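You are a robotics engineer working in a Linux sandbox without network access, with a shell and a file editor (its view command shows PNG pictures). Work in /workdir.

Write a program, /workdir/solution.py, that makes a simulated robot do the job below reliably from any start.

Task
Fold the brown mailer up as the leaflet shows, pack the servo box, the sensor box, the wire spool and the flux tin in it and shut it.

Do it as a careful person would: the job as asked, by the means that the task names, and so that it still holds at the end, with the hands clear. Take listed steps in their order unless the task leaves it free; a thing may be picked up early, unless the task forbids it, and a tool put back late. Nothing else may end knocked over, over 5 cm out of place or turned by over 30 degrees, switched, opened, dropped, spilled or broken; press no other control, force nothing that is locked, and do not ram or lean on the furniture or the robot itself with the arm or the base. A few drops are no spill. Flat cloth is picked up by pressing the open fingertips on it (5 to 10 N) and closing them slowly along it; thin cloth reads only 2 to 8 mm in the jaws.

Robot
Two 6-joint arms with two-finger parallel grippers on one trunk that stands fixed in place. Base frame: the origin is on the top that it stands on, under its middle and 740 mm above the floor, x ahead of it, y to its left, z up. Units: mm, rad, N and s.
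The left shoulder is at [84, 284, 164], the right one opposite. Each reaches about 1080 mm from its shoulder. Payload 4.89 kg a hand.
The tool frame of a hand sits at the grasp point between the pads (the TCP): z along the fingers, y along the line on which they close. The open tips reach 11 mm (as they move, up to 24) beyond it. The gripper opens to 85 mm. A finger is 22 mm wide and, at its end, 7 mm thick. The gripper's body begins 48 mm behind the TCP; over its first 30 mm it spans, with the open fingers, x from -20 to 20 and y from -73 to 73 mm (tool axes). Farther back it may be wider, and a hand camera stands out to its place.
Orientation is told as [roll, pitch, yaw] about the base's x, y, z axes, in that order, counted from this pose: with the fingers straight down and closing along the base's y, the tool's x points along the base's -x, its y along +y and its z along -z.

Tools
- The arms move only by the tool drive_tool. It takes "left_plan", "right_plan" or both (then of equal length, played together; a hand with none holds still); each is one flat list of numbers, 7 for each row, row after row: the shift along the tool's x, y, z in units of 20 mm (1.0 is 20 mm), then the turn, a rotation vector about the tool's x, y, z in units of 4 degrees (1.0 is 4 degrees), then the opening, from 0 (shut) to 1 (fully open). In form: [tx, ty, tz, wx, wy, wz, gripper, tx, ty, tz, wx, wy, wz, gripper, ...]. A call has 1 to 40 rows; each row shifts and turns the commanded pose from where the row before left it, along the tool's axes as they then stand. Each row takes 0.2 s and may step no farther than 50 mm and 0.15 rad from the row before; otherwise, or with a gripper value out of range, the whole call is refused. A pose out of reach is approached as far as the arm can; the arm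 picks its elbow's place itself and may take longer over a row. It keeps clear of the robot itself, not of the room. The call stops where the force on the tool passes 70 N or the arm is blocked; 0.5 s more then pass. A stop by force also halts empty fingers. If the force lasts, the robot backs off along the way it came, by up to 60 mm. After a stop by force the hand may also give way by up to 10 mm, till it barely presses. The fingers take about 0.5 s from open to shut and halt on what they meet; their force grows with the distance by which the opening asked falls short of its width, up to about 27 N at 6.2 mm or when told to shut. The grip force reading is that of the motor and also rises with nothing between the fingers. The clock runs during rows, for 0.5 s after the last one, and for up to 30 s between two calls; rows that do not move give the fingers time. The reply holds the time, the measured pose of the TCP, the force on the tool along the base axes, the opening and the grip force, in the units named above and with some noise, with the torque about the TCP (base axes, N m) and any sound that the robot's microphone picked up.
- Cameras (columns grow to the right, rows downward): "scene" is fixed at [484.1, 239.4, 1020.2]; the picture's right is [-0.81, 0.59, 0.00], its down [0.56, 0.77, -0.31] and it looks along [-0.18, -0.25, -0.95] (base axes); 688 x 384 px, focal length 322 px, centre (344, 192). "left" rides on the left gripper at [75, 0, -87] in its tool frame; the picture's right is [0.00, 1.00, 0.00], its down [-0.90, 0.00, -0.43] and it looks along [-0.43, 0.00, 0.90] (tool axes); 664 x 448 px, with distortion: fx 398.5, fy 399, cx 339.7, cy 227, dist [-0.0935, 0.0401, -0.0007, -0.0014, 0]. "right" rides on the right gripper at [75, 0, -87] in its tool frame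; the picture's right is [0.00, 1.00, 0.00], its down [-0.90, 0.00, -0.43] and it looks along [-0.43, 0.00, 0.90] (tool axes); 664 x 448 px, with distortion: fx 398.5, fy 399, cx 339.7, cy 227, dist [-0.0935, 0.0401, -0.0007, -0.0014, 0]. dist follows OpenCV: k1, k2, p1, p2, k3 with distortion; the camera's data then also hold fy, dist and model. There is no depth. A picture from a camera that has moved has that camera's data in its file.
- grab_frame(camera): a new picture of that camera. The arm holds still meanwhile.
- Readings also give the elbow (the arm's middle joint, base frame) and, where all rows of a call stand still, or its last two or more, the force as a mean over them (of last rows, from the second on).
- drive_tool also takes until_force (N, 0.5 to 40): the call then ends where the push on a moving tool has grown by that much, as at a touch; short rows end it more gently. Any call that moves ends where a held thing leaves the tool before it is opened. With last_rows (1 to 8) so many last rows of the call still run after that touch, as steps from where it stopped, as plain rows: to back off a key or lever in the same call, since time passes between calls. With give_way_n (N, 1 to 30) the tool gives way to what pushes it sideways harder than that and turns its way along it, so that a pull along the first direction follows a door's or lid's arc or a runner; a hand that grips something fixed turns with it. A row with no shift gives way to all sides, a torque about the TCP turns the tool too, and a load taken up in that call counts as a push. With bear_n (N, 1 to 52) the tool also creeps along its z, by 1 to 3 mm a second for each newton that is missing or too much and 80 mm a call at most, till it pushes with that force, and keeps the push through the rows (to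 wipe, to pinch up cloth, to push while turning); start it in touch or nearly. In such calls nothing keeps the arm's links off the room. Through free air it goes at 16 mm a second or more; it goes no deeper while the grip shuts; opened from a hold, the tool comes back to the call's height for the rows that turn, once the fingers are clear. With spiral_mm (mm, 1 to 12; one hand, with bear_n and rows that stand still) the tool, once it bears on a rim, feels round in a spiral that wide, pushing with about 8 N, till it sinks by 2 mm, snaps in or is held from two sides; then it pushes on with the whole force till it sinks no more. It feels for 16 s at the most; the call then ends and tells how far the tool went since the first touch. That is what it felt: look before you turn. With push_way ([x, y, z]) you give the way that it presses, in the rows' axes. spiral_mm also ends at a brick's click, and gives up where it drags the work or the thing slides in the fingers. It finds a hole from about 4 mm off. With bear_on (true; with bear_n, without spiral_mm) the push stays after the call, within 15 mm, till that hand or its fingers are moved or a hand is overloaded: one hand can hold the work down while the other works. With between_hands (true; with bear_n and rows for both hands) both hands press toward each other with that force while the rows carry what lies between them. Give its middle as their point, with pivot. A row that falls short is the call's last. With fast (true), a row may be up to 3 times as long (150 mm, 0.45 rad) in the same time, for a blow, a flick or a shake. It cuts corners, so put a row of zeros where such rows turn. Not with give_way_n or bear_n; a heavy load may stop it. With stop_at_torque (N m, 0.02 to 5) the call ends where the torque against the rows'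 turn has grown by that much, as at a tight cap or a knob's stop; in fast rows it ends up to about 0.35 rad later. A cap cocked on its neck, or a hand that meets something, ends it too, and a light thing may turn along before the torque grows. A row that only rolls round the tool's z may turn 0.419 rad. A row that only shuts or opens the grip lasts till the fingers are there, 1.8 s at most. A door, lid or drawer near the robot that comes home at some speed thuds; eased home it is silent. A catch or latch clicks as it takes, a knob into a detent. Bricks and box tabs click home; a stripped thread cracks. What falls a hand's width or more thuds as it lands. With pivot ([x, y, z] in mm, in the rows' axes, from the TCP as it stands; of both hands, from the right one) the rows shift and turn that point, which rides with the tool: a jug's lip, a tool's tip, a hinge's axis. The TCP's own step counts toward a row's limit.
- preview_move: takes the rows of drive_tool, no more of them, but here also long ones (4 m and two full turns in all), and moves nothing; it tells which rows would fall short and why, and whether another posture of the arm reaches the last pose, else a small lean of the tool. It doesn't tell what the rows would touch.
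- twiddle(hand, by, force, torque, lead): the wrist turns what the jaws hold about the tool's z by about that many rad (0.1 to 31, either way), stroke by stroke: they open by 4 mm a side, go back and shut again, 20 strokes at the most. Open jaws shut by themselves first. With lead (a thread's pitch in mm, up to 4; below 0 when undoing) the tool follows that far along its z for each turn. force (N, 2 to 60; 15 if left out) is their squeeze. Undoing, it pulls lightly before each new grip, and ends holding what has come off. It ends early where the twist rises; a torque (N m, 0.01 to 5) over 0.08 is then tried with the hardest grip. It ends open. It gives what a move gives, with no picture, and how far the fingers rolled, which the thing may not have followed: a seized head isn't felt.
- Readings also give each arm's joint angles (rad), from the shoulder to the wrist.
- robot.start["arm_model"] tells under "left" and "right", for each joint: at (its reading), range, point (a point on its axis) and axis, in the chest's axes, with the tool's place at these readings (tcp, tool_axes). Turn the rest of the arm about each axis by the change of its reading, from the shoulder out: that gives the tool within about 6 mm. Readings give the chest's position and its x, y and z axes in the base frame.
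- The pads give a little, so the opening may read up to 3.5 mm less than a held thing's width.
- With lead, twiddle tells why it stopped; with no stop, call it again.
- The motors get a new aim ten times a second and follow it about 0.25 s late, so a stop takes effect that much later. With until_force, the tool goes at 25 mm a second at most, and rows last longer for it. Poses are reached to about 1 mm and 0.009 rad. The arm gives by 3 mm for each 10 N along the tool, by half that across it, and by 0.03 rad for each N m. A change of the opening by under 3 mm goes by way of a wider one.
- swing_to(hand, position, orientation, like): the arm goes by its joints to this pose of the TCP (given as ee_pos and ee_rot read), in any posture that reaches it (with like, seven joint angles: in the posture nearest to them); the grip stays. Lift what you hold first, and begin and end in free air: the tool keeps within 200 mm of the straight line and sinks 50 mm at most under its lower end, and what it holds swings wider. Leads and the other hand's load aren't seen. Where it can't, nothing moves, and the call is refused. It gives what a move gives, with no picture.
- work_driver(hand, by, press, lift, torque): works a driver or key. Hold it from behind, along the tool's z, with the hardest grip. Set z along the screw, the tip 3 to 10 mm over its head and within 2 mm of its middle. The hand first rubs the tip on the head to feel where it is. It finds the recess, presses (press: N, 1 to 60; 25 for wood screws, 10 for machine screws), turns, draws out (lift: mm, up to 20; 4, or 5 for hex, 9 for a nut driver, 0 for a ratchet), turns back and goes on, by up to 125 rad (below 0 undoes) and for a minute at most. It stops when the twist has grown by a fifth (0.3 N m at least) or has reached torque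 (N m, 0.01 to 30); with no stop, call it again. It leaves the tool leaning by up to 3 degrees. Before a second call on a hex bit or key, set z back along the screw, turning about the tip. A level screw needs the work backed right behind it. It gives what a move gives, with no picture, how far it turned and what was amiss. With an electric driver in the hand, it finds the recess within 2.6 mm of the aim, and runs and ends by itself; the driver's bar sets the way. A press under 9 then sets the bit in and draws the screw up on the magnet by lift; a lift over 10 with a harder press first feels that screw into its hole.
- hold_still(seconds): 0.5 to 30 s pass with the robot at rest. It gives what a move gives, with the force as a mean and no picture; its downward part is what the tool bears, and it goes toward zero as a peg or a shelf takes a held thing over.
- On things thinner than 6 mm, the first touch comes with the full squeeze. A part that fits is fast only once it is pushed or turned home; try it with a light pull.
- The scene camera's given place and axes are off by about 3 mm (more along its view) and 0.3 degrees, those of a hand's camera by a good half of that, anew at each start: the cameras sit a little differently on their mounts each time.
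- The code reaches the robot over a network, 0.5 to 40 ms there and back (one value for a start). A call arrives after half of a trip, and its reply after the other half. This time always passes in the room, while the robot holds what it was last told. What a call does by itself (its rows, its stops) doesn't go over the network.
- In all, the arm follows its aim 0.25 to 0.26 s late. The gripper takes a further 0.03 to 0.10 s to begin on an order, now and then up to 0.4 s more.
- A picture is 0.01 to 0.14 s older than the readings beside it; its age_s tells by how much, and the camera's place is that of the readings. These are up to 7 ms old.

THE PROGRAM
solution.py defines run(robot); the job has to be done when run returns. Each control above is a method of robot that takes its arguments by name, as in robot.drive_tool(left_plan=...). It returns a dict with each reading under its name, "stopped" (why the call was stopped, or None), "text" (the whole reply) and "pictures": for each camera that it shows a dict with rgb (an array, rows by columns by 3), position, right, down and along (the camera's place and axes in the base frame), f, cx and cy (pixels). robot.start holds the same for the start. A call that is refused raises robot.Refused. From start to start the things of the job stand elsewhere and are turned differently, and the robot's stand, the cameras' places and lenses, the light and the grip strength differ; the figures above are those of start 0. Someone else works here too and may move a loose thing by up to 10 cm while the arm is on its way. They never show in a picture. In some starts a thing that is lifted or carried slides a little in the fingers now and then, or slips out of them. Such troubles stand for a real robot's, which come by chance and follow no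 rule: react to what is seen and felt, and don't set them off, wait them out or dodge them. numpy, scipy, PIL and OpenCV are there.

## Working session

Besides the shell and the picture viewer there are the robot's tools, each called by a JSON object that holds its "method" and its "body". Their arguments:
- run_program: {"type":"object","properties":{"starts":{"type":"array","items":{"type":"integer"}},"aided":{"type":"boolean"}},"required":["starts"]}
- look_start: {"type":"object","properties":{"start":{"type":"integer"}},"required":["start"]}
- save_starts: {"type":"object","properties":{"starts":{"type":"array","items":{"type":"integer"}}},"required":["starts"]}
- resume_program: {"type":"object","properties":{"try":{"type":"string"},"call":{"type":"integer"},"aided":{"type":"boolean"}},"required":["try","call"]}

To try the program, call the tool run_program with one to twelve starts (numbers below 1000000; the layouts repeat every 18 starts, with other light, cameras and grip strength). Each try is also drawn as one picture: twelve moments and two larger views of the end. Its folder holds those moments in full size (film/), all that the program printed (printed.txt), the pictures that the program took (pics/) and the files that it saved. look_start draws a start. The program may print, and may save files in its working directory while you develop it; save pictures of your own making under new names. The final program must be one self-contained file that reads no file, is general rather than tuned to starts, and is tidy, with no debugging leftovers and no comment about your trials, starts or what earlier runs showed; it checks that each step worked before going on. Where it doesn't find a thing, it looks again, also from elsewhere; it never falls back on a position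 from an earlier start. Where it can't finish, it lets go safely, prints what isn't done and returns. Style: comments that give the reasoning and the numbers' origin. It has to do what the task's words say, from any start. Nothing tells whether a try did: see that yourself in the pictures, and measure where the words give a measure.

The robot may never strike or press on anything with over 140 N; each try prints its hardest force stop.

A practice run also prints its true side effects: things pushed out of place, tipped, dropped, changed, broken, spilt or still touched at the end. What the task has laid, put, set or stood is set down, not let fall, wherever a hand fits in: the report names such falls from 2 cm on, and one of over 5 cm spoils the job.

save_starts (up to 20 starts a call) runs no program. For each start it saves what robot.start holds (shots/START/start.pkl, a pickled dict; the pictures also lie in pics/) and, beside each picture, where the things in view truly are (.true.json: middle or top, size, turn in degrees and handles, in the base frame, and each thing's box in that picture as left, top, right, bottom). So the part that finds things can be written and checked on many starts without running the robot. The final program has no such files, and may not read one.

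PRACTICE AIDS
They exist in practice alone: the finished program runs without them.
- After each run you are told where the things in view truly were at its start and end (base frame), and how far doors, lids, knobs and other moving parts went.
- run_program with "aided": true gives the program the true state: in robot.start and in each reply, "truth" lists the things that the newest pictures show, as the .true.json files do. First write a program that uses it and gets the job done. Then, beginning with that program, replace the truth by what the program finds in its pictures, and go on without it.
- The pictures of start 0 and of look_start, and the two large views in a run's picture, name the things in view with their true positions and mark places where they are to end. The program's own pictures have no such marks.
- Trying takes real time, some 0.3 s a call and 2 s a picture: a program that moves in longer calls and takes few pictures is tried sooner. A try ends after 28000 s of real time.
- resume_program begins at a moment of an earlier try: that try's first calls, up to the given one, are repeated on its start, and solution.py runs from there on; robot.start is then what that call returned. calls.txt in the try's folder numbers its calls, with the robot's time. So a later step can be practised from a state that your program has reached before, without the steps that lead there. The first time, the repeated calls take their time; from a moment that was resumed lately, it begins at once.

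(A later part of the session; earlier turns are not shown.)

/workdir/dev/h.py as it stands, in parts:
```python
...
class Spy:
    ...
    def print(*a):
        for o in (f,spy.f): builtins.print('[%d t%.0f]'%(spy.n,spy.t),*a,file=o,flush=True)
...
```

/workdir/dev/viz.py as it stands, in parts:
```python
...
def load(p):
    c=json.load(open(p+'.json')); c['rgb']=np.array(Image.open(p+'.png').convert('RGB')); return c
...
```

```bash
cd /workdir && wc -l src/*.py && cat dev/evboth.py | head -80 && ls -la /tmp/b1.pkl /tmp/b2.pkl
```

```text
    72 src/10_math.py
   145 src/20_arm.py
   177 src/30_mailer.py
   188 src/40_plan.py
   117 src/50_robot.py
    98 src/52_view.py
   147 src/54_room.py
   323 src/56_fit.py
   103 src/58_things.py
   639 src/60_moves.py
    96 src/65_places.py
   113 src/70_bench.py
   274 src/72_look.py
   424 src/74_work.py
   293 src/80_job.py
  3209 total
# re-judge all glances and looks of some runs with the present sources, against what the run got
exec(open('/workdir/dev/rp.py').read())
import re
def err(s,t):
    fast=[SLOT[n] for n in held_fast(mailer_of(t).folds)]; e=np.abs(s-t)[:SHAPE]; e[fast]=0
    return length(s[:2]-t[:2]),abs(wrap(s[2]-t[2])),e[3:].max()
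out=[]
for dd in sorted(glob.glob('/workdir/runs/'+sys.argv[1])):
    d=dd.split('/')[-1]; log=open(dd+'/log.txt').read()
    for k,g in recs(d):
        if k=='glance' and g['truth'] is not None:
            m=re.search(r'\[%d t\d+\]\s+glance m(\S+) s(\S+)'%g['view']['call'],log)
            v=[view(d,g['view'])]; f=fitted(v,[g['prior']],{},spreads(2.2,2.0))
            out.append(('g',d,g['view']['call'],float(m[1]),float(m[2]),f.match,stray_share(v,f.state),err(g['prior'],g['truth']),err(f.state,g['truth'])))
        if k=='judge' and g['truth'] is not None and g['limits']:
            v=[view(d,r) for r in g['views']]; f=fitted(v,g['guesses'],g['limits'],g['spread'])
            out.append(('j',d,g['views'][-1]['call'],0,0,f.match,stray_share(v,f.state),err(g['state'],g['truth']),err(f.state,g['truth'])))
    pickle.dump(out,open(sys.argv[2],'wb'))
-rw-r--r-- 1 agent agent 75804 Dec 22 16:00 /tmp/b1.pkl
-rw-r--r-- 1 agent agent 75328 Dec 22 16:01 /tmp/b2.pkl
```

```bash
cd /workdir && cat src/72_look.py
```

```text
# ---------------------------------------------------------------------------- looking
CAMERA_PLACE, CAMERA_AXES = np.array([75.0, 0, -87]), unit([[0, 1, 0], [-0.9, 0, -0.43], [-0.43, 0, 0.9]])
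CAMERA_FIELD = np.array([0.78, 0.53])  # tangents of half a picture's width and height
GAZE = unit([-0.23, 0, 0.97])  # the middle of what the fingers leave free of the picture, in tool axes
VIEW_TOOLS = np.array([tool_axes(side, lean, side + aside) for side in range(0, 360, 30)
                       for lean, aside in ((0, 0), (18, 0), (35, 0), (-15, 0), (25, 90), (25, -90))])
LOAD_CORNERS = np.array(list(itertools.product((-26, 26), (-31, 31), (0, 32))))  # round a thing in the fingers, in tool axes
SEEN, HINTED = 0.55, 0.2  # scores of a thing that is plainly seen, and of a trace that is worth a closer look


class Lookout(Bench):
    """Keeps track of the room, the mailer and the things to pack."""

    def __init__(self, robot):
        super().__init__(robot)
        self.mounts, self.casts = {camera: np.zeros(6) for camera in CAMERA_SLOTS}, {camera: [] for camera in CAMERA_SLOTS}
        self.things, self.board = things_to_pack(), None
        self.doubted = False  # whether a glance has led to a second look since the last step

    def view(self, camera, picture=None):
        balls, radii = zip(*[self.arms.balls(hand) for hand in HANDS])
        view = View(picture or self.arms.picture(camera), np.vstack(balls), np.concatenate(radii), camera, self.casts[camera])
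        return view.corrected(self.mounts[camera])

    def of_mailer(self, view):
        """The board and the leaflet's drawings are as brown as the mailer, and the things hide parts of it."""
        hulls = [self.leaflet.corners(), self.board.corners(BOARD_TOP / 2)]
        for thing in self.things:
            if thing.packed:
                thing.place = self.spot_for(thing)
            if thing.place is not None:
                slab = thing.slab().grown(5)
                hulls.append(np.vstack([slab.corners(slab.half), slab.corners(-slab.half)]))
        if self.arms.carrying:
            p, R = self.arms.pose(self.arms.carrying)
            hulls.append(p + LOAD_CORNERS @ R.T)
        return functools.reduce(View.without, hulls, view)

    def telling(self, eye, shown):
        """Narrows a viewpoint's shown() to the points that of_mailer leaves in its picture."""
        return lambda points: shown(points) & ~(self.leaflet.met_by(eye, points) | self.board.met_by(eye, points))

    def spot_for(self, thing):
        return self.mailer.place + self.mailer.axes @ [*thing.spot, 0]

    def view_from_best(self, target, distances, doubt, hands=HANDS):
        """Take a free hand to a viewpoint, and a picture from there. doubt(hand, eye, axes, shown) is what
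        a viewpoint would leave open, where shown(points) tells which of some points it sees."""
        arms, R = self.arms, np.tile(VIEW_TOOLS, (len(distances), 1, 1))
        eyes = target - np.repeat(distances, len(VIEW_TOOLS))[:, None] * (R @ GAZE)
        p, options, rated = eyes - R @ CAMERA_PLACE, [], []
        for hand in hands:
            if not self.holding or self.holding[0] != hand:
                q, reach = inverse_kinematics(hand, p, R)
                some = np.flatnonzero(reach > 0)
                costs = (length((q[some] - arms.joints(hand)) * JOINT_SWEEP) / 600
                         - comfort(self.slack_function(hand, arms.opening[hand])(q[some]) - 5))
                options += [(cost, hand, i, q[i]) for cost, i in zip(costs, some) if np.isfinite(cost)]
        for cost, hand, i, q in sorted(options, key=lambda option: option[0])[:90]:
            if len(rated) > 9 and cost > min(rated)[0]:
                break
            own, other = self.room.arm_slack(hand, q, arms.opening[hand])[1:], arms.balls(OTHER[hand])
            balls, radii = np.vstack([own[0], other[0], MAST_BALLS[:, :3]]), np.r_[own[1], other[1], MAST_BALLS[:, 3]]
            axes = CAMERA_AXES @ R[i].T

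            def shown(points):
                rays = unit(points - eyes[i])
                framed = (np.abs(rays @ axes[:2].T) < (rays @ axes[2])[:, None] * CAMERA_FIELD).all(1)
                return framed & ~hidden(eyes[i], rays, balls, radii + 5)
            rated.append((cost + doubt(hand, eyes[i], axes, shown), hand, i))
        for detours, count in ((False, 10), (True, 3)):
            for _, hand, i in sorted(rated)[:count]:
                path = self.path_to(hand, p[i], R[i], arms.opening[hand], detours=detours)
                if path:
                    arms.follow(hand, path, rest=2)
                    return self.view(hand)
        raise Trouble("no hand gets to where it could look")

    def view_points(self, points, distances, facing=EZ):
        """A view of as many of some points as can be seen past the robot and the mailer, if possible from the side that they face."""
        screens = standing(self.mailer.slabs()).values()

        def doubt(hand, eye, axes, shown):
            visible = np.all([shown(points)] + [~screen.met_by(eye, points) for screen in screens], axis=0)
            return 12 * (1 - visible.mean()) + 4 * (1 - unit(eye - points.mean(0)) @ facing)
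        return self.view_from_best(points.mean(0), distances, doubt)

    def view_mailer(self, state, information, wanted, contest=None, distances=(300, 380), hands=HANDS, earlier=()):
        """A view from where the standard deviations of a state would come closest to the wanted ones, and a contest be settled.
        One from the same side as an earlier one would only repeat its mistakes."""
        rims = Rims(state)
        weights = 0.3 + np.minimum(length(rims.motions[3:]).T @ (1 / wanted[3:SHAPE]), 1)

        def doubt(hand, eye, axes, shown):
            shown = self.telling(eye, shown)
            visible = shown(rims.points)
            return (((sigmas(information + rims.promise(hand, eye, axes, visible)) / wanted) ** 2).sum() + 3 * (1 - visible.mean())
                    + (4 * contest.doubts(eye, shown).sum() if contest else 0)
                    + 3 * sum(ramp(length(eye - view.eye), 160, 40) for view in earlier))
        return self.of_mailer(self.view_from_best(weights @ rims.points / weights.sum(), distances, doubt, hands))

    def find_room(self, views, margin):
        """Returns whether all was plainly seen. The leaflet and the board are taken so much bigger than they are."""
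        table = find_table(views)
        leaflet, leaflet_score = find_leaflet(views, table)
        self.leaflet = leaflet_slab(leaflet)
        views = [view.without(self.leaflet.corners()) for view in views]
        blank, blank_score = find_blank(views, table)
        self.mailer = Mailer(*blank)
        board, board_score = find_board(views, table, self.mailer)
        self.board = Slab([*board[:2], BOARD_TOP / 2], turn(EZ, board[2]), centred(BOARD), BOARD_TOP / 2)
        loaded_board = Slab([*board[:2], 13], self.board.axes, centred(BOARD), 14)
        self.room = Room(table, walls_by(table, leaflet, board), [self.leaflet.grown(margin), loaded_board.grown(margin / 4)])
        return min(leaflet_score, blank_score, board_score) > 0.25

    def survey(self):
        """A first guess at the room from the start's pictures is enough to go and look at its parts."""
        views = [self.view(camera, picture) for camera, picture in self.arms.robot.start["pictures"].items()]
        self.find_room(views, 40)
        for hand in HANDS:
            with contextlib.suppress(Trouble):
                self.rise_over_leaflet(hand)
        for distances in ((450, 550), (350, 620), (400, 500)):
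            for points, facing in ((self.board.corners(), EZ), (self.leaflet.corners(), self.leaflet.axes[:, 2]),
                                   (self.mailer.origin + rim_points(FLAT) @ self.mailer.axes.T, EZ)):
                with contextlib.suppress(Trouble):
                    views.append(self.view_points(np.vstack([points, points.mean(0)]), distances, facing))
            views.append(self.view("scene"))
            if self.find_room(views, 0):
                break
            self.find_room(views, 40)
            views = views[-8:]
        else:
            raise Trouble("the blank, the board or the leaflet was not found")
        self.calibrate()
        for view in views:
            self.note_things(view)

    def calibrate(self):
        """The flat blank, seen from several sides, tells how the hands' cameras sit on their mounts."""
        state, views = state_of(self.mailer), []
        spread, wanted = spreads(30, 0.01, 0.65), spreads(1.0, np.inf, 0.16)
        wanted[CAMERA_SLOTS["scene"]] = np.inf
        fit = Fit(state, np.diag(spread ** -2.0), spread, 1.0)
        for hand in HANDS:
            with contextlib.suppress(Trouble):
                self.clear_away(OTHER[hand], (self.mailer.origin + np.outer([100, 250, 400], EZ), np.full(3, 170.0)))
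            for _ in range(3):
                with contextlib.suppress(Trouble):
                    view = self.view_mailer(state, fit.information, wanted, None, (240, 360), [hand])
                    alone = self.judge([view], [state], {}, spreads(15, 0.01))
                    if alone.match < 0.7:
                        continue
                    # Pictures from before someone moved the blank are of no use any more.
                    views = views * bool(length((alone.state - state)[:3] * [1, 1, 3]) < 14) + [view]
                    state[:3] = alone.state[:3] if len(views) == 1 else state[:3]
                    fit = refined(views, state, state, spread, (8, 6, 4, 2.5, 2, 2))
                    state[:3], self.mailer = fit.state[:3], self.mailer.moved(*fit.state[:3])
        if not views:
            raise Trouble("the blank cannot be made out")
        self.mounts.update({hand: fit.state[CAMERA_SLOTS[hand]] for hand in HANDS})

    def judge(self, views, guesses, limits, spread):
        fit = fitted(views, guesses, limits, spread)
        if borne_out(views, fit, 0.8):
            return fit
        return refitted(views, views + [self.of_mailer(self.view("scene"))], fit, guesses, limits, spread)

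    def adopt(self, state):
        mailer = mailer_of(state)
        self.mailer = mailer.folded({**dict.fromkeys(lying_flat(mailer.folds), 0.0), **dict.fromkeys(held_fast(mailer.folds), 90.0)})

    def look(self, outcomes=({},), limits=None, place=4.0, keenness=2.0):
        """See what became of the mailer. Outcomes are likely changes of its folds, the likeliest first; limits are the
        ranges of the creases that may have changed, first the one that matters most and should be seen to so many degrees."""
        limits, guesses = limits or {}, [state_of(self.mailer.folded(changes)) for changes in outcomes]
        spread, views = spreads(place, 2.0, special={name: 12 for name in limits}), []
        wanted = spreads(0.9, np.inf, np.inf, {name: 5 if i else keenness for i, name in enumerate(limits)})
        wanted[CAMERA_SLOTS["scene"]] = np.inf
        fit, before = Fit(guesses[0], np.diag(spread ** -2.0), spread, 0.0), self.mailer
        try:
            for _ in range(3):
                self.adopt(fit.state)
                expected, *rivals = [np.r_[fit.state[:3], state[3:]] for state in guesses + [fit.state]]
                views.append(self.view_mailer(fit.state, fit.information, wanted, Contest(expected, rivals), earlier=views))
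                fit = self.judge(views, guesses, limits, spread)
                if fit.match > 0.75 and (fit.sigma < 2.6 * wanted).all() and (len(views) > 1 or oddity(fit.state, expected) < 0.5):
                    break
        finally:
            self.mailer = before
        if not pinned_down(fit):
            raise Lost("the mailer cannot be made out")
        self.adopt(fit.state)

    def seek_mailer(self):
        """Look all over the table for a mailer that is not where it should be."""
        views, table = [self.view("scene")], self.room.table
        for y in (-350, 0, 350):
            with contextlib.suppress(Trouble):
                views.append(self.view_points(table.at(0, y) + np.vstack([ring(300, 0, 8), ring(120, 0, 8)]), (500, 600)))
        places = np.array([(*table.at(x, y)[:2], yaw) for x in range(-375, 376, 25) for y in range(-550, 551, 25)
                           for yaw in range(0, 360, 20)])
        self.adopt(relocated([self.of_mailer(view) for view in views], state_of(self.mailer), places, 10))

    def glance(self, hand):
        """Check and sharpen what is known of the mailer, from where a hand is about to go in. Such a picture may
        show little of it, so one that does not fit is followed up by a proper look, but only once."""
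        view = self.view(hand)
        views = [self.of_mailer(view)]
        fit = fitted(views, [state_of(self.mailer)], {}, spreads(2.2, 2.0))
        if borne_out(views, fit, 0.62):
            self.adopt(fit.state)
        elif not self.doubted:
            self.doubted = True
            raise Surprise("the mailer does not look as it did")
        return view

    def might_be(self, alternatives):
        """Which of some other foldings of the shut box the pictures cannot rule out."""
        box = self.mailer.folded({"lid": 90.0, "tuck": 90.0})
        contest, possible = Contest(state_of(box), [state_of(box.folded(changes)) for changes in alternatives]), np.ones(len(alternatives), bool)

        def doubt(hand, eye, axes, shown):
            return 25 * contest.doubts(eye, self.telling(eye, shown))[possible].mean()

        for _ in range(3):
            view = self.view_from_best(box.origin + 75 * EZ, (300, 380), doubt)
            possible &= ~contest.refuted(self.of_mailer(view))
            if not possible.any():
                break
        return possible

    def support(self, point):
        """The height of what a thing at this point would stand on; None off the table."""
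        if (np.abs(self.mailer.from_base(point)[:2]) < [SIDE_X, WALL_Y]).all():
            return CARD
        if self.board.distance(point * [1, 1, 0] + EZ) < 3:
            return BOARD_TOP
        return 0.0 if self.room.on_table(point) > 0 else None

    def note_things(self, view, things=None, enough=SEEN):
        """Take over the places of those things that a view shows, and return them. Off the board they are obstacles of their own."""
        view, found = view.without(self.leaflet.corners()), []
        for thing in things or self.things:
            score, place, foot = thing.sought(view, self.support)
            if score > enough:
                if thing.place is not None:  # a box looks the same when turned by half, a round thing always
                    place[2] = thing.place[2] + (0 if thing.round else wrap(place[2] - thing.place[2], 180))
                thing.place, thing.foot = place, foot
                found.append(thing)
        self.room.things[2:] = [thing.slab() for thing in self.things if thing.place is not None and not thing.foot]
        return found

    def search(self, thing):
        """Look for a thing: where it was, wherever the scene camera has a trace of it, and then all over the table."""
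        def targets():
            if thing.place is not None:
                yield thing.slab().origin, 110
            yield self.board.origin, 150
            yield self.mailer.origin, 120
            if self.note_things(self.view("scene"), [thing], HINTED):
                yield thing.slab().origin, 60
            spots = [self.room.table.at(x, y) for x in (-280, 0, 280) for y in (-450, -150, 150, 450)]
            yield from [(spot, 170) for spot in sorted(spots, key=lambda spot: length(spot - self.board.origin))]

        for middle, radius in targets():
            with contextlib.suppress(Trouble):
                points = middle + np.vstack([ring(radius, 0, 8), ring(radius / 3, 0, 8)])
                view = self.view_points(points, (330, 420))
                if thing in self.note_things(view, [other for other in self.things if other is thing or not other.packed]):
                    return
        raise Trouble(f"the {thing.name} was not found")
```

```bash
cd /workdir && cat > /tmp/s.py <<'E'
import pickle,numpy as np
for f in ('/tmp/b1.pkl','/tmp/b2.pkl'):
    o=pickle.load(open(f,'rb'))
    g=[x for x in o if x[0]=='g']; j=[x for x in o if x[0]=='j']
    print(f,len(g),len(j))
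    print(' glance old m<.62',sum(x[3]<.62 for x in g),'new',sum(x[5]<.62 for x in g))
    for x in g:
        if x[3]<.62 or x[5]<.62 or x[4]>.3 or x[6]>.3: print('  ',x[1],x[2],'old %.2f %.2f new %.2f %.2f'%x[3:7],np.round(x[7],1),np.round(x[8],1))
    for name,s in (('g',g),('j',j)):
        a=np.array([x[7] for x in s]); b=np.array([x[8] for x in s])
        print(name,'old',np.round(np.percentile(a,[50,90,99],axis=0),1).tolist(),'new',np.round(np.percentile(b,[50,90,99],axis=0),1).tolist())
    for x in j:
        if x[8][0]>4 or x[8][2]>15 or x[5]<.75: print('  J',x[1],x[2],'new %.2f %.2f'%x[5:7],np.round(x[7],1),np.round(x[8],1))
E
python3 /tmp/s.py; cat src/56_fit.py
```

```text
/tmp/b1.pkl 278 139
 glance old m<.62 18 new 6
   057_start100 26 old 0.44 0.37 new 1.00 0.00 [0.4 0.4 0. ] [0.8 0.2 0.2]
   057_start100 32 old 0.48 0.33 new 1.00 0.00 [1.5 0.3 0. ] [1.3 0.3 0.2]
   057_start100 65 old 0.60 0.02 new 0.80 0.00 [1.9 0.6 9.3] [1.8 0.3 8.8]
   057_start100 131 old 0.09 0.50 new 0.99 0.00 [0.9 0.5 1.6] [0.2 0.5 1.6]
   057_start100 170 old 0.70 0.36 new 0.99 0.00 [ 1.4  0.4 11.4] [ 0.7  0.3 11.8]
   057_start100 174 old 0.72 0.36 new 0.99 0.00 [0.5 0.4 7.3] [0.3 0.4 6.6]
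   057_start77 129 old 0.46 0.01 new 0.56 0.01 [1.9 0.1 9.5] [3.2 0.6 9.9]
   057_start77 143 old 0.59 0.01 new 0.60 0.01 [1.5 0.  9.5] [1.9 0.3 9.3]
   057_start77 240 old 0.56 0.00 new 0.56 0.00 [1.  0.1 2.2] [1.  0.1 2.2]
   057_start77 280 old 0.54 0.00 new 0.54 0.00 [ 0.3  0.5 10.5] [ 0.5  0.4 10.5]
   057_start77 293 old 0.53 0.00 new 0.52 0.00 [ 0.3  0.2 10.6] [ 0.5  0.3 10.6]
   057_start89 108 old 0.37 0.43 new 0.84 0.00 [2.1 0.3 1.5] [1.3 0.2 1.5]
   057_start89 112 old 0.61 0.43 new 0.91 0.00 [1.  0.1 1.3] [1.3 0.3 1.3]
   057_start89 121 old 0.54 0.01 new 0.54 0.03 [1.  0.1 1.1] [0.8 0.  1.2]
   057_start96 51 old 0.80 0.38 new 0.99 0.00 [0.9 0.4 0.1] [1.2 0.3 0.4]
   057_start96 57 old 0.09 0.69 new 0.96 0.00 [1.5 0.3 0. ] [0.9 0.1 0.5]
   057_start96 92 old 0.30 0.55 new 0.99 0.00 [1.7 0.3 0.7] [0.6 0.4 0.7]
   057_start96 137 old 0.47 0.33 new 0.97 0.00 [0.3 0.3 0.5] [0.4 0.2 0.5]
   057_start98 160 old 0.07 0.68 new 1.00 0.00 [1.4 0.4 0.6] [0.8 0.4 0.7]
   057_start98 164 old 0.07 0.67 new 1.00 0.00 [0.8 0.3 0.6] [0.4 0.3 0.6]
   057_start98 187 old 0.58 0.49 new 1.00 0.00 [1.4 0.4 1.5] [0.7 0.2 1.3]
   057_start98 192 old 0.63 0.44 new 0.98 0.00 [1.5 0.3 0.8] [1.  0.2 1. ]
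   057_start98 269 old 0.75 0.51 new 0.97 0.01 [0.5 0.4 6.7] [1.8 0.2 6.6]
g old [[1.3, 0.3, 1.9], [2.5, 0.5, 6.2], [3.8, 0.7, 10.8]] new [[1.2, 0.3, 1.8], [2.4, 0.5, 6.2], [3.9, 0.8, 10.9]]
j old [[1.2, 0.3, 2.3], [2.4, 0.5, 6.5], [3.5, 0.7, 11.7]] new [[1.1, 0.3, 2.2], [2.4, 0.5, 6.4], [3.3, 0.6, 11.7]]
  J 057_start77 152 new 0.92 0.00 [ 1.5  0.5 16.3] [ 1.5  0.5 17.9]
/tmp/b2.pkl 257 159
 glance old m<.62 27 new 23
   058_start102 71 old 0.32 0.52 new 0.98 0.00 [1.3 0.4 0.3] [1.2 0.5 0.4]
   058_start102 100 old 0.14 0.36 new 0.14 0.35 [61.8  4.8  2.9] [61.8  4.8  2.9]
   058_start102 106 old 0.07 0.71 new 0.15 0.21 [94.7 11.7  0.5] [94.7 11.7  0.5]
   058_start102 114 old 0.23 0.41 new 0.24 0.45 [94.7 11.7  3. ] [94.8 11.6  3.1]
   058_start102 377 old 0.05 0.02 new 0.05 0.01 [67.1  1.8  2.6] [67.   1.9  2.6]
   058_start104 55 old 0.21 0.20 new 0.22 0.13 [67.1 12.   0.3] [67.2 12.1  0.4]
   058_start104 290 old 0.61 0.00 new 0.61 0.00 [0.7 0.4 1.8] [0.6 0.4 1.5]
   058_start104 307 old 0.58 0.00 new 0.58 0.00 [0.2 0.3 1.8] [0.5 0.3 1.7]
   058_start104 477 old 0.09 0.32 new 0.09 0.32 [82.4  2.4  9. ] [82.4  2.4  9. ]
   058_start90 25 old 0.10 0.26 new 0.11 0.20 [60.7  2.1  0. ] [60.5  2.2  0.1]
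   058_start90 192 old 0.08 0.17 new 0.08 0.17 [66.6  0.2  2.7] [66.7  0.2  2.7]
   058_start90 433 old 0.20 0.48 new 0.21 0.50 [70.3 14.7  1. ] [72.5 14.7  2. ]
   058_start93 120 old 0.08 0.13 new 0.08 0.12 [99.2  3.1  0.8] [98.4  3.   0.8]
   058_start93 125 old 0.05 0.23 new 0.05 0.22 [97.8  5.3  0.9] [97.9  5.4  0.9]
   058_start93 133 old 0.07 0.35 new 0.07 0.35 [94.8  5.3  9.4] [94.8  5.3  8.8]
   058_start97 24 old 0.17 0.29 new 0.17 0.28 [91.1  5.2  0. ] [91.   5.3  0. ]
   058_start97 143 old 0.59 0.01 new 0.57 0.01 [0.2 0.4 0.7] [0.2 0.3 0.7]
   058_start97 251 old 0.08 0.02 new 0.08 0.02 [89.1 10.6  3.9] [89.2 10.6  3.9]
   058_start97 382 old 0.08 0.10 new 0.08 0.10 [87.4  5.1  1.1] [87.6  5.1  1.1]
   058_start99 43 old 0.54 0.00 new 0.51 0.00 [1.1 0.2 0.2] [1.1 0.2 0.3]
   058_start99 50 old 0.13 0.43 new 0.13 0.25 [84.6  2.   0.4] [85.1  1.8  0.4]
   058_start99 58 old 0.10 0.36 new 0.08 0.32 [84.6  2.   4.6] [84.5  2.1  4.6]
   058_start99 75 old 0.78 0.36 new 0.98 0.00 [1.2 0.3 0.4] [0.5 0.1 0.6]
   058_start99 151 old 0.05 0.34 new 0.07 0.14 [61.1 12.2  1.3] [61.1 12.2  1.3]
   058_start99 156 old 0.58 0.27 new 0.94 0.00 [0.6 0.3 0.7] [0.4 0.4 0.4]
   058_start99 186 old 0.60 0.00 new 0.67 0.00 [1.4 0.2 1. ] [1.4 0.  0.9]
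   058_start99 200 old 0.60 0.00 new 0.64 0.00 [0.2 0.3 0.5] [2.  0.1 0.7]
   058_start99 289 old 0.15 0.12 new 0.15 0.12 [99.2  5.2  3.8] [99.2  5.2  3.8]
g old [[1.1, 0.3, 1.5], [3.2, 0.7, 5.8], [96.1, 11.8, 9.7]] new [[1.2, 0.3, 1.5], [3.1, 0.6, 5.7], [96.2, 11.9, 9.5]]
j old [[1.2, 0.3, 3.1], [12.0, 0.9, 62.2], [14.1, 3.5, 72.9]] new [[1.2, 0.3, 3.6], [12.6, 1.1, 63.6], [94.6, 7.9, 79.3]]
  J 058_start102 123 new 0.07 0.27 [0.6 0.5 1.6] [94.9 11.8 71.8]
  J 058_start102 126 new 0.06 0.28 [0.6 0.4 1.7] [94.  11.9 71.9]
  J 058_start104 92 new 0.99 0.00 [ 1.3  0.4 22.9] [ 1.2  0.4 22.2]
  J 058_start93 142 new 0.07 0.26 [ 4.5  1.6 16.7] [95.1  4.7 61.8]
  J 058_start93 145 new 0.06 0.26 [ 1.7  0.2 20. ] [94.4  4.9 31.8]
  J 058_start93 148 new 0.07 0.26 [93.9  5.3 61.6] [94.2  5.1 40. ]
  J 058_start93 161 new 0.18 0.03 [ 6.1  2.6 65.9] [ 6.2  3.2 58.5]
  J 058_start93 164 new 0.29 0.04 [ 7.6  3.3 70.5] [ 7.3  3.4 70.8]
  J 058_start93 167 new 0.40 0.03 [ 1.8  3.1 45.3] [ 1.8  3.1 44.1]
  J 058_start93 178 new 0.25 0.04 [ 6.4  3.7 59.9] [ 6.4  3.7 59.9]
  J 058_start93 181 new 0.37 0.04 [11.9  1.  60.6] [11.9  1.  61. ]
  J 058_start93 184 new 0.30 0.05 [ 9.6  2.  68.6] [ 9.5  2.  68.5]
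  J 058_start93 197 new 0.20 0.03 [10.9  1.1 63.8] [10.8  1.1 63.8]
  J 058_start93 200 new 0.51 0.05 [12.2  0.5 73. ] [12.3  0.5 73.3]
  J 058_start93 203 new 0.27 0.08 [12.3  0.7 48.4] [12.4  0.7 48.5]
  J 058_start93 214 new 0.27 0.06 [13.2  3.4 59.3] [13.2  3.4 59.3]
  J 058_start93 217 new 0.52 0.04 [13.7  0.9 58.9] [13.7  0.9 58.6]
  J 058_start93 220 new 0.27 0.05 [14.1  0.8 67.7] [14.   0.9 66.5]
  J 058_start93 233 new 0.20 0.02 [11.   1.2 63.9] [11.2  1.  64.4]
  J 058_start93 236 new 0.53 0.05 [12.   0.5 72.9] [12.1  0.5 73.3]
  J 058_start93 239 new 0.29 0.09 [12.1  0.7 63.1] [12.3  0.7 62.8]
  J 058_start93 250 new 0.41 0.06 [13.5  3.4 59.5] [13.6  3.5 43.5]
  J 058_start93 253 new 0.52 0.04 [13.8  0.9 58.2] [13.9  0.9 58.3]
  J 058_start93 256 new 0.28 0.05 [14.1  0.9 66.8] [14.2  0.9 66.9]
  J 058_start93 269 new 0.20 0.02 [11.   1.  64.5] [11.   1.  64.5]
  J 058_start93 272 new 0.52 0.05 [11.9  0.5 71.8] [12.   0.5 72.1]
  J 058_start93 275 new 0.29 0.08 [12.1  0.7 62.8] [12.2  0.7 62.9]
  J 058_start93 286 new 0.25 0.06 [13.3  3.4 57.9] [13.3  3.2 58.7]
  J 058_start93 289 new 0.53 0.04 [13.4  0.9 60.4] [13.5  0.9 60.5]
  J 058_start93 292 new 0.27 0.05 [14.   0.9 66.3] [14.1  0.9 66.4]
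  J 058_start93 305 new 0.21 0.03 [10.7  1.2 63.6] [10.8  1.1 63.5]
  J 058_start93 308 new 0.52 0.05 [12.1  0.5 75. ] [12.2  0.5 75.3]
  J 058_start93 311 new 0.24 0.08 [12.3  0.7 62.1] [12.3  0.7 49. ]
  J 058_start99 66 new 0.25 0.31 [1.3 0.3 5.3] [77.7  3.6 85.1]
  J 058_start99 69 new 0.15 0.29 [1.2 0.3 5.8] [77.8  3.7 84.8]

# ---------------------------------------------------------------------------- fitting the mailer
# A state is x, y, one angle for each panel (that of the floor is the mailer's yaw), and for each
# camera the shift and the turn by which it sits otherwise on its mount than it is thought to.
NAMES = list(PANELS)
SLOT = {name: 2 + i for i, name in enumerate(NAMES)}
SHAPE = 2 + len(NAMES)
CAMERA_SLOTS = {camera: SHAPE + 6 * i + np.arange(6) for i, camera in enumerate(HANDS + ("scene",))}
CREASE_AXES = np.array([EZ if parent is None else (way[1], -way[0], 0) for parent, _, way, _ in PANELS.values()])
LABEL_CORNER = np.array([-220, -120])


def state_of(mailer):
    return np.r_[mailer.place, [mailer.folds[name] for name in NAMES[1:]], np.zeros(18)]


def mailer_of(state):
    return Mailer(*state[:3], {**FLAT, **dict(zip(NAMES[1:], state[3:]))})


def spreads(place, creases, hand_cameras=0.1, special=()):
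    """Standard deviations for a state. Cameras are rated against the scene camera's 3 mm and 0.3 degrees."""
    spread = np.r_[place, place, place / 2.5, np.full(SHAPE - 3, creases),
                   np.outer([hand_cameras, hand_cameras, 1], [3, 3, 3, 0.3, 0.3, 0.3]).ravel()]
    for name, value in dict(special).items():
        spread[SLOT[name]] = value
    return spread


def panel_frames(states):
    """The origins and axes that fold_up gives the panels, for an array of states."""
    axes = Rotation.from_rotvec((np.radians(states[:, 2:SHAPE, None]) * CREASE_AXES).reshape(-1, 3)).as_matrix()
    axes = axes.reshape(len(states), len(NAMES), 3, 3)
    origins = np.full(axes.shape[:3], CARD / 2)
    origins[:, 0, :2] = states[:, :2]
    for i, (parent, crease, _, _) in enumerate(PANELS.values()):
        if parent:
            j = NAMES.index(parent)
            axes[:, i] = axes[:, j] @ axes[:, i]
            origins[:, i] = origins[:, j] + (axes[:, j] - axes[:, i]) @ [*crease, 0]
    return origins, axes


def _labels():
    """Which panel each square mm of the blank belongs to."""
    points = np.stack(np.meshgrid(*[np.arange(n) + 0.5 for n in (440, 402)], [0], indexing="ij"), -1)[:, :, 0]
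    points += [*LABEL_CORNER, CARD / 2]
    labels = np.full(points.shape[:2], -1, np.int8)
    for i, slab in enumerate(fold_up(FLAT).values()):
        labels[slab.distance(points) < 0] = i
    return labels


LABELS = _labels()


def label_at(x, y):
    return LABELS[(x - LABEL_CORNER[0]).clip(0, 439).astype(int), (y - LABEL_CORNER[1]).clip(0, 401).astype(int)]


class Spots:
    """Points on the panels, each with a way along its rim and one out over it."""

    def __init__(self, rows):
        rows = np.array(rows, float)
        self.panel, self.cut = rows[:, 0].astype(int), rows[:, 7] > 0
        self.vectors = np.dstack([rows[:, 1:7].reshape(-1, 3, 2), np.zeros((len(rows), 3))])
        self.first = np.searchsorted(self.panel, np.arange(len(NAMES) + 1))

    def placed(self, origins, axes):
        """The points, both their ways and their panels' normals, for arrays of panel frames."""
        vectors = np.concatenate([self.vectors[a:b] @ np.swapaxes(axes[:, i, None], -1, -2)
                                  for i, (a, b) in enumerate(zip(self.first, self.first[1:]))], 1)
        return origins[:, self.panel] + vectors[:, :, 0], vectors[:, :, 1], vectors[:, :, 2], axes[..., 2][:, self.panel]


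def _rim_spots(spacing):
    rows = []
    for i, (name, slab) in enumerate(fold_up(FLAT).items()):
        kin = [NAMES.index(other) for other in NAMES if PANELS[other][0] == name or PANELS[name][0] == other]
        for a, b, out in zip(slab.outline, np.roll(slab.outline, -1, 0), slab.normals):
            count = max(round(length(b - a) / spacing), 1)
            for x, y in a + np.outer((np.arange(count) + 0.5) / count, b - a):
                notch, tab = name == "front" and abs(x) < 14 and y < -100, abs(x) > INNER_END - 1 and 15 < abs(y) < 45
                if not notch and not tab:
                    rows.append((i, x, y, *unit(b - a), *out, label_at(*([x, y] + 1.5 * out)) not in kin))
    return Spots(rows)


def _face_spots(spacing):
    grid = np.array(list(itertools.product(np.arange(-210, 211, spacing), np.arange(-105, 277, spacing))), float)
    return Spots([(i, x, y, 1, 0, 0, 1, 0) for i in range(len(NAMES)) for x, y in grid[label_at(*grid.T) == i]])


RIMS, FACES = _rim_spots(13.0), _face_spots(20)


def card_met(eye, points, origins, axes):
    """At what multiple of their distance the rays through some points first meet card (or infinity), for arrays of panel frames."""
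    seen_from = np.einsum("bpi,bpij->jbp", eye - origins, axes).astype(np.float32)[:, :, None]
    ways = (points - eye).astype(np.float32) @ np.transpose(axes, (3, 0, 2, 1)).astype(np.float32)
    with np.errstate(divide="ignore", invalid="ignore"):
        share = np.nan_to_num(-seen_from[2] / ways[2]).clip(-9, 9)
    met = (label_at(*(seen_from[:2] + share * ways[:2])) == np.arange(len(NAMES))) & (share > 0)
    return np.where(met, share, np.inf).min(-1)


class Contest:
    """Within the mailer's outline card looks like card. So the rivals of a state are told from
    it by those spots of their own that have moved and would stand out against the room."""

    def __init__(self, state, rivals):
        origins, axes = panel_frames(np.array([state, *rivals]))
        spots = FACES.placed(origins, axes)[0]
        moved = length(spots[1:] - spots[0]) > 15
        self.frames, self.spots, self.owners = (origins[:1], axes[:1]), spots[1:][moved], np.eye(len(rivals))[np.nonzero(moved)[0]]
        self.inset = self.spots + 8 * unit(spots[0].mean(0) - self.spots)

    def standing_out(self, eye):
        return np.isinf(card_met(eye, self.inset[None], *self.frames)[0])

    def doubts(self, eye, shown):
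        """From 0 to 1 for each rival: how little a picture from there would tell about it."""
        return np.exp(-((self.standing_out(eye) & shown(self.spots)) @ self.owners) / 3)

    def refuted(self, view):
        brown, _, free = view.read_card(self.spots)
        seen = free * self.standing_out(view.eye)
        return seen * (1 - brown) @ self.owners > np.maximum(0.6 * seen @ self.owners, 1.8)


class Sighting:
    """How the rims lie before an eye, for arrays of panel frames: the outermost line of each, the way
    across it, and whether it shows against the room (clear) or as a cut edge against other card (inner)."""

    def __init__(self, eye, origins, axes):
        points, along, out, normals = RIMS.placed(origins, axes)
        rays = points - eye
        self.range = length(rays)
        across = np.cross(along, rays / self.range[..., None])
        self.weight = length(across)
        self.across = across * (np.where(_dot(across, out) < 0, -1, 1) / (self.weight + 1e-9))[..., None]
        facing = _dot(normals, self.across)
        self.corner = points + normals * (CARD / 2 * np.sign(facing))[..., None]
        self.cut_width = CARD * np.abs(facing) * (_dot(out, rays) < 0)
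        behind = (card_met(eye, self.corner + 3.5 * self.across, origins, axes) - 1) * self.range  # for a ray that just misses the rim
        self.clear = np.isinf(behind)
        self.broad = ramp(np.abs(_dot(normals, rays)) / self.range, 0.03, 0.18)  # 0 for a panel that is seen edge-on
        self.inner = ~self.clear & (behind > -3) & RIMS.cut


def face_evidence(views, origins, axes):
    """How much of the card, in spots, lies on brown and how much on other colours."""
    points, _, _, normals = FACES.placed(origins, axes)
    on_brown = off_brown = 0
    for view in views:
        brown, _, free = view.read_card(points)
        seen = free * np.abs(_dot(normals, unit(points - view.eye)))
        on_brown, off_brown = on_brown + _dot(seen, brown), off_brown + _dot(seen, 1 - brown)
    return on_brown, off_brown


def stray_share(views, state):
    on_brown, off_brown = face_evidence(views, *panel_frames(state[None]))
    return off_brown[0] / (on_brown[0] + off_brown[0] + 10)


def likeness(views, states, reach=3.5):
    """Scores of states: each rim counts for them where it shows within this reach, and against them where it does not.
    A panel that is seen edge-on has no say, for it could lay all its rims on an edge that belongs to another one."""
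    frames = panel_frames(states)
    total = -1.5 * face_evidence(views, *frames)[1]
    for view in views:
        seen = Sighting(view.eye, *frames)
        inside, outside, middle = [view.read_card(seen.corner + by[..., None] * seen.across)
                                   for by in (np.array(-reach), np.array(reach), -seen.cut_width / 2)]
        signs = seen.clear * seen.broad * (inside[0] - outside[0] - 0.35) + seen.inner * (ramp(middle[1], 0.03, 0.13) - 0.4)
        total += (signs * seen.weight * np.minimum(inside[2], outside[2])).sum(1)
    return total


class Rims:
    """The rim spots for one state, and how they move for a unit of each of its numbers."""
    ERROR = 3.0  # mm for one spot; the errors along a rim go together, so it is set well above the scatter

    def __init__(self, state):
        origins, axes = panel_frames(state + 0.01 * np.eye(SHAPE + 1, len(state), -1))
        points = RIMS.placed(origins, axes)[0]
        self.frames, self.points, self.motions = (origins[:1], axes[:1]), points[0], (points[1:] - points[0]) / 0.01

    def slopes(self, camera, eye, axes, across):
        """How far each spot seems to move across its rim for a unit of each number of the state."""
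        slopes = np.zeros((SHAPE + 18, len(across)))
        slopes[:SHAPE] = _dot(self.motions, across)
        slopes[CAMERA_SLOTS[camera]] = -np.vstack([axes @ across.T, np.radians(axes @ np.cross(self.points - eye, across).T)])
        return slopes

    def promise(self, camera, eye, axes, shown):
        """The information that a picture from there would bring, if it showed these spots."""
        seen = Sighting(eye, *self.frames)
        slopes = self.slopes(camera, eye, axes, seen.across[0])
        return slopes * (shown * seen.weight[0] * (seen.clear[0] + 0.25 * seen.inner[0]) / self.ERROR ** 2) @ slopes.T

    def measure(self, view, reach):
        """The normal equations that pull the spots onto the nearest edges in a picture, and
        how much of the outline was found there and how much should have been."""
        seen = Sighting(view.eye, *self.frames)
        use = np.flatnonzero(seen.clear[0] | seen.inner[0])
        clear, across, pixel = seen.clear[0, use], seen.across[0, use], np.median(seen.range) / view.focal[0]
        step = max(0.5, pixel / 2)
        offsets = np.arange(-3 - int(1.5 * reach / step), 4 + int(1.5 * reach / step)) * step
        middle = seen.corner[0, use] - across * (~clear * seen.cut_width[0, use] / 2)[:, None]
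        brown, contrast, free = view.read_card(middle[:, None] + offsets[:, None] * across[:, None])
        signs, offsets = np.where(clear[:, None], brown[:, :-4] - brown[:, 4:], np.sqrt(contrast[:, 2:-2] / 0.2)), offsets[2:-2]
        peak = (signs * np.exp(-0.5 * (offsets / (1.5 * reach)) ** 2)).argmax(1)
        height = signs[np.arange(len(use)), peak]
        near = np.maximum(signs - 0.7 * height[:, None], 0) * (np.abs(offsets - offsets[peak, None]) < 4.1 * step)
        miss = near @ offsets / (near.sum(1) + 1e-9)
        shown = seen.weight[0, use] * (free.min(1) > 0.9)
        trust = ramp(height, 0.4, 0.65) / (1 + (miss / (0.6 * reach)) ** 2)
        weight = shown * trust * np.where(clear, 1, 0.4) / (self.ERROR ** 2 + (2 * pixel) ** 2)
        slopes = self.slopes(view.camera, view.eye, view.axes, seen.across[0])[:, use]
        return (slopes * weight @ slopes.T, slopes @ (weight * miss),
                (shown * clear) @ np.column_stack([ramp(height, 0.3, 0.5), np.ones(len(use))]))


Fit = collections.namedtuple("Fit", "state information sigma match")


def sigmas(information):
    return np.sqrt(np.diag(np.linalg.inv(information)))


def refined(views, state, expected, spread, reaches=(6, 4, 2.5, 2)):
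    """Gauss-Newton steps against a prior. A fit's match is the share of its outline that the pictures bear out."""
    for reach in reaches:
        rims = Rims(state)
        matrix, pull, found = map(sum, zip(*[rims.measure(view.corrected(state[CAMERA_SLOTS[view.camera]]), reach) for view in views]))
        matrix = matrix + np.diag(spread ** -2.0)
        state = state + np.linalg.solve(matrix, pull + (expected - state) / spread ** 2)
    return Fit(state, matrix, sigmas(matrix), (found[0] + 3) / (found[1] + 3))


PRIOR = 2.5  # a wrong state can gain about this much likeness in each picture by chance


def oddity(states, expected):
    """From 0 to 1: how far the folds of some states are from the expected ones."""
    return np.minimum(np.abs(states - expected)[..., 3:SHAPE].max(-1) / 40, 1)


def scanned(views, state, name, limits):
    """The state with the best angle for one crease; a panel that hangs on it may turn along or keep its direction."""
    slot, options = SLOT[name], []
    child = [SLOT[other] for other in NAMES if PANELS[other][0] == name and PANELS[other][2] == PANELS[name][2]]
    lever = length(Rims(state).motions[slot]).max()  # mm for a degree
    for angle in np.r_[state[slot], np.arange(limits[name][0], limits[name][1] + 1, 5 / lever)]:
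        options.append(state.copy())
        options[-1][slot] = angle
        if child and NAMES[child[0] - 2] in limits and abs(angle - state[slot]) < 25:
            options.append(options[-1].copy())
            options[-1][child] -= angle - state[slot]
    options = np.array(options)
    return options[np.argmax(likeness(views, options) - PRIOR * len(views) * oddity(options, state))]


def fitted(views, guesses, limits, spread):
    """The best fit that starts from one of some guessed states. The creases in limits are searched over
    their whole ranges, all else only within the prior's spread."""
    fits = []
    for guess in guesses:
        fast = [SLOT[name] for name in held_fast(mailer_of(guess).folds)]
        loose = [name for name in NAMES if name in limits and SLOT[name] not in fast]
        guess, own_spread = guess.copy(), spread.copy()
        guess[fast], own_spread[fast] = 90, 0.05
        state = guess.copy()
        state[:3] = refined(views, guess, guess, spreads(spread[0], 0.01), (8, 5)).state[:3]
        for name in loose * min(len(loose), 2):
            state = scanned(views, state, name, limits)
        searched = np.isin(np.arange(len(state)), [SLOT[name] for name in loose])
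        fits.append(refined(views, state, np.where(searched, state, guess), own_spread))
    states = np.array([fit.state for fit in fits])
    return fits[np.argmax(likeness(views, states, 2.5) - PRIOR * len(views) * oddity(states, guesses[0]))]


def borne_out(views, fit, match):
    return fit.match > match and stray_share(views, fit.state) < 0.15


def pinned_down(fit):
    """Nothing speaks against a place that the pictures do not show at all, but nothing for it either."""
    return fit.match > 0.55 and fit.sigma[:2].max() < 3.5


def refitted(views, wider_views, fit, guesses, limits, spread):
    """A fit that the pictures do not bear out is weighed against two others: that a panel of the long
    chain was knocked, and that someone has moved the mailer. They have to be clearly better."""
    knocked = {name: fit.state[SLOT[name]] + np.array([-28, 20]) for name in ("back", "lid", "tuck")}
    loose, far = spread.copy(), np.r_[10, 10, 4, spread[3:]]
    loose[[SLOT[name] for name in knocked]] = 12
    steps = np.arange(-120, 121, 12.0)
    shifts = np.array(list(itertools.product(steps, steps, np.arange(-24, 25, 8.0))))
    fits = [fit, fitted(views, [fit.state], {**knocked, **limits}, loose),
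            fitted(views, [relocated(wider_views, guess, guess[:3] + shifts) for guess in guesses[:2]], limits, far)]
    scores = likeness(wider_views, np.array([fit.state for fit in fits]), 4.5)
    return fits[np.argmax(np.where([True] + [other.match > 0.62 for other in fits[1:]], scores - [0, 4, 6], -np.inf))]


def relocated(views, state, places, tries=3):
    """The state at or near that one of some places where the mailer best fits the pictures."""
    def states(places):
        return np.column_stack([places, np.tile(state[3:], (len(places), 1))])

    spots = FACES.placed(*panel_frames(states(np.zeros((1, 3)))))[0][0, ::2]
    scores = np.zeros(len(places))
    for some, view in itertools.product(np.array_split(np.arange(len(places)), len(places) // 500 + 1), views):
        scores[some] += view.read((view.brown - 0.7) * view.free, placed(places[some], spots)[0]).sum(1)
    starts = []
    for _ in range(tries):
        starts.append(places[scores.argmax()])
        scores[length((places - starts[-1]) * [1, 1, 2]) < 30] = -np.inf
    return states(max((climb(lambda p: likeness(views, states(p), 7.0), start, (6, 6, 3), 2) for start in starts),
                      key=lambda found: found[1])[0][None])[0]
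```

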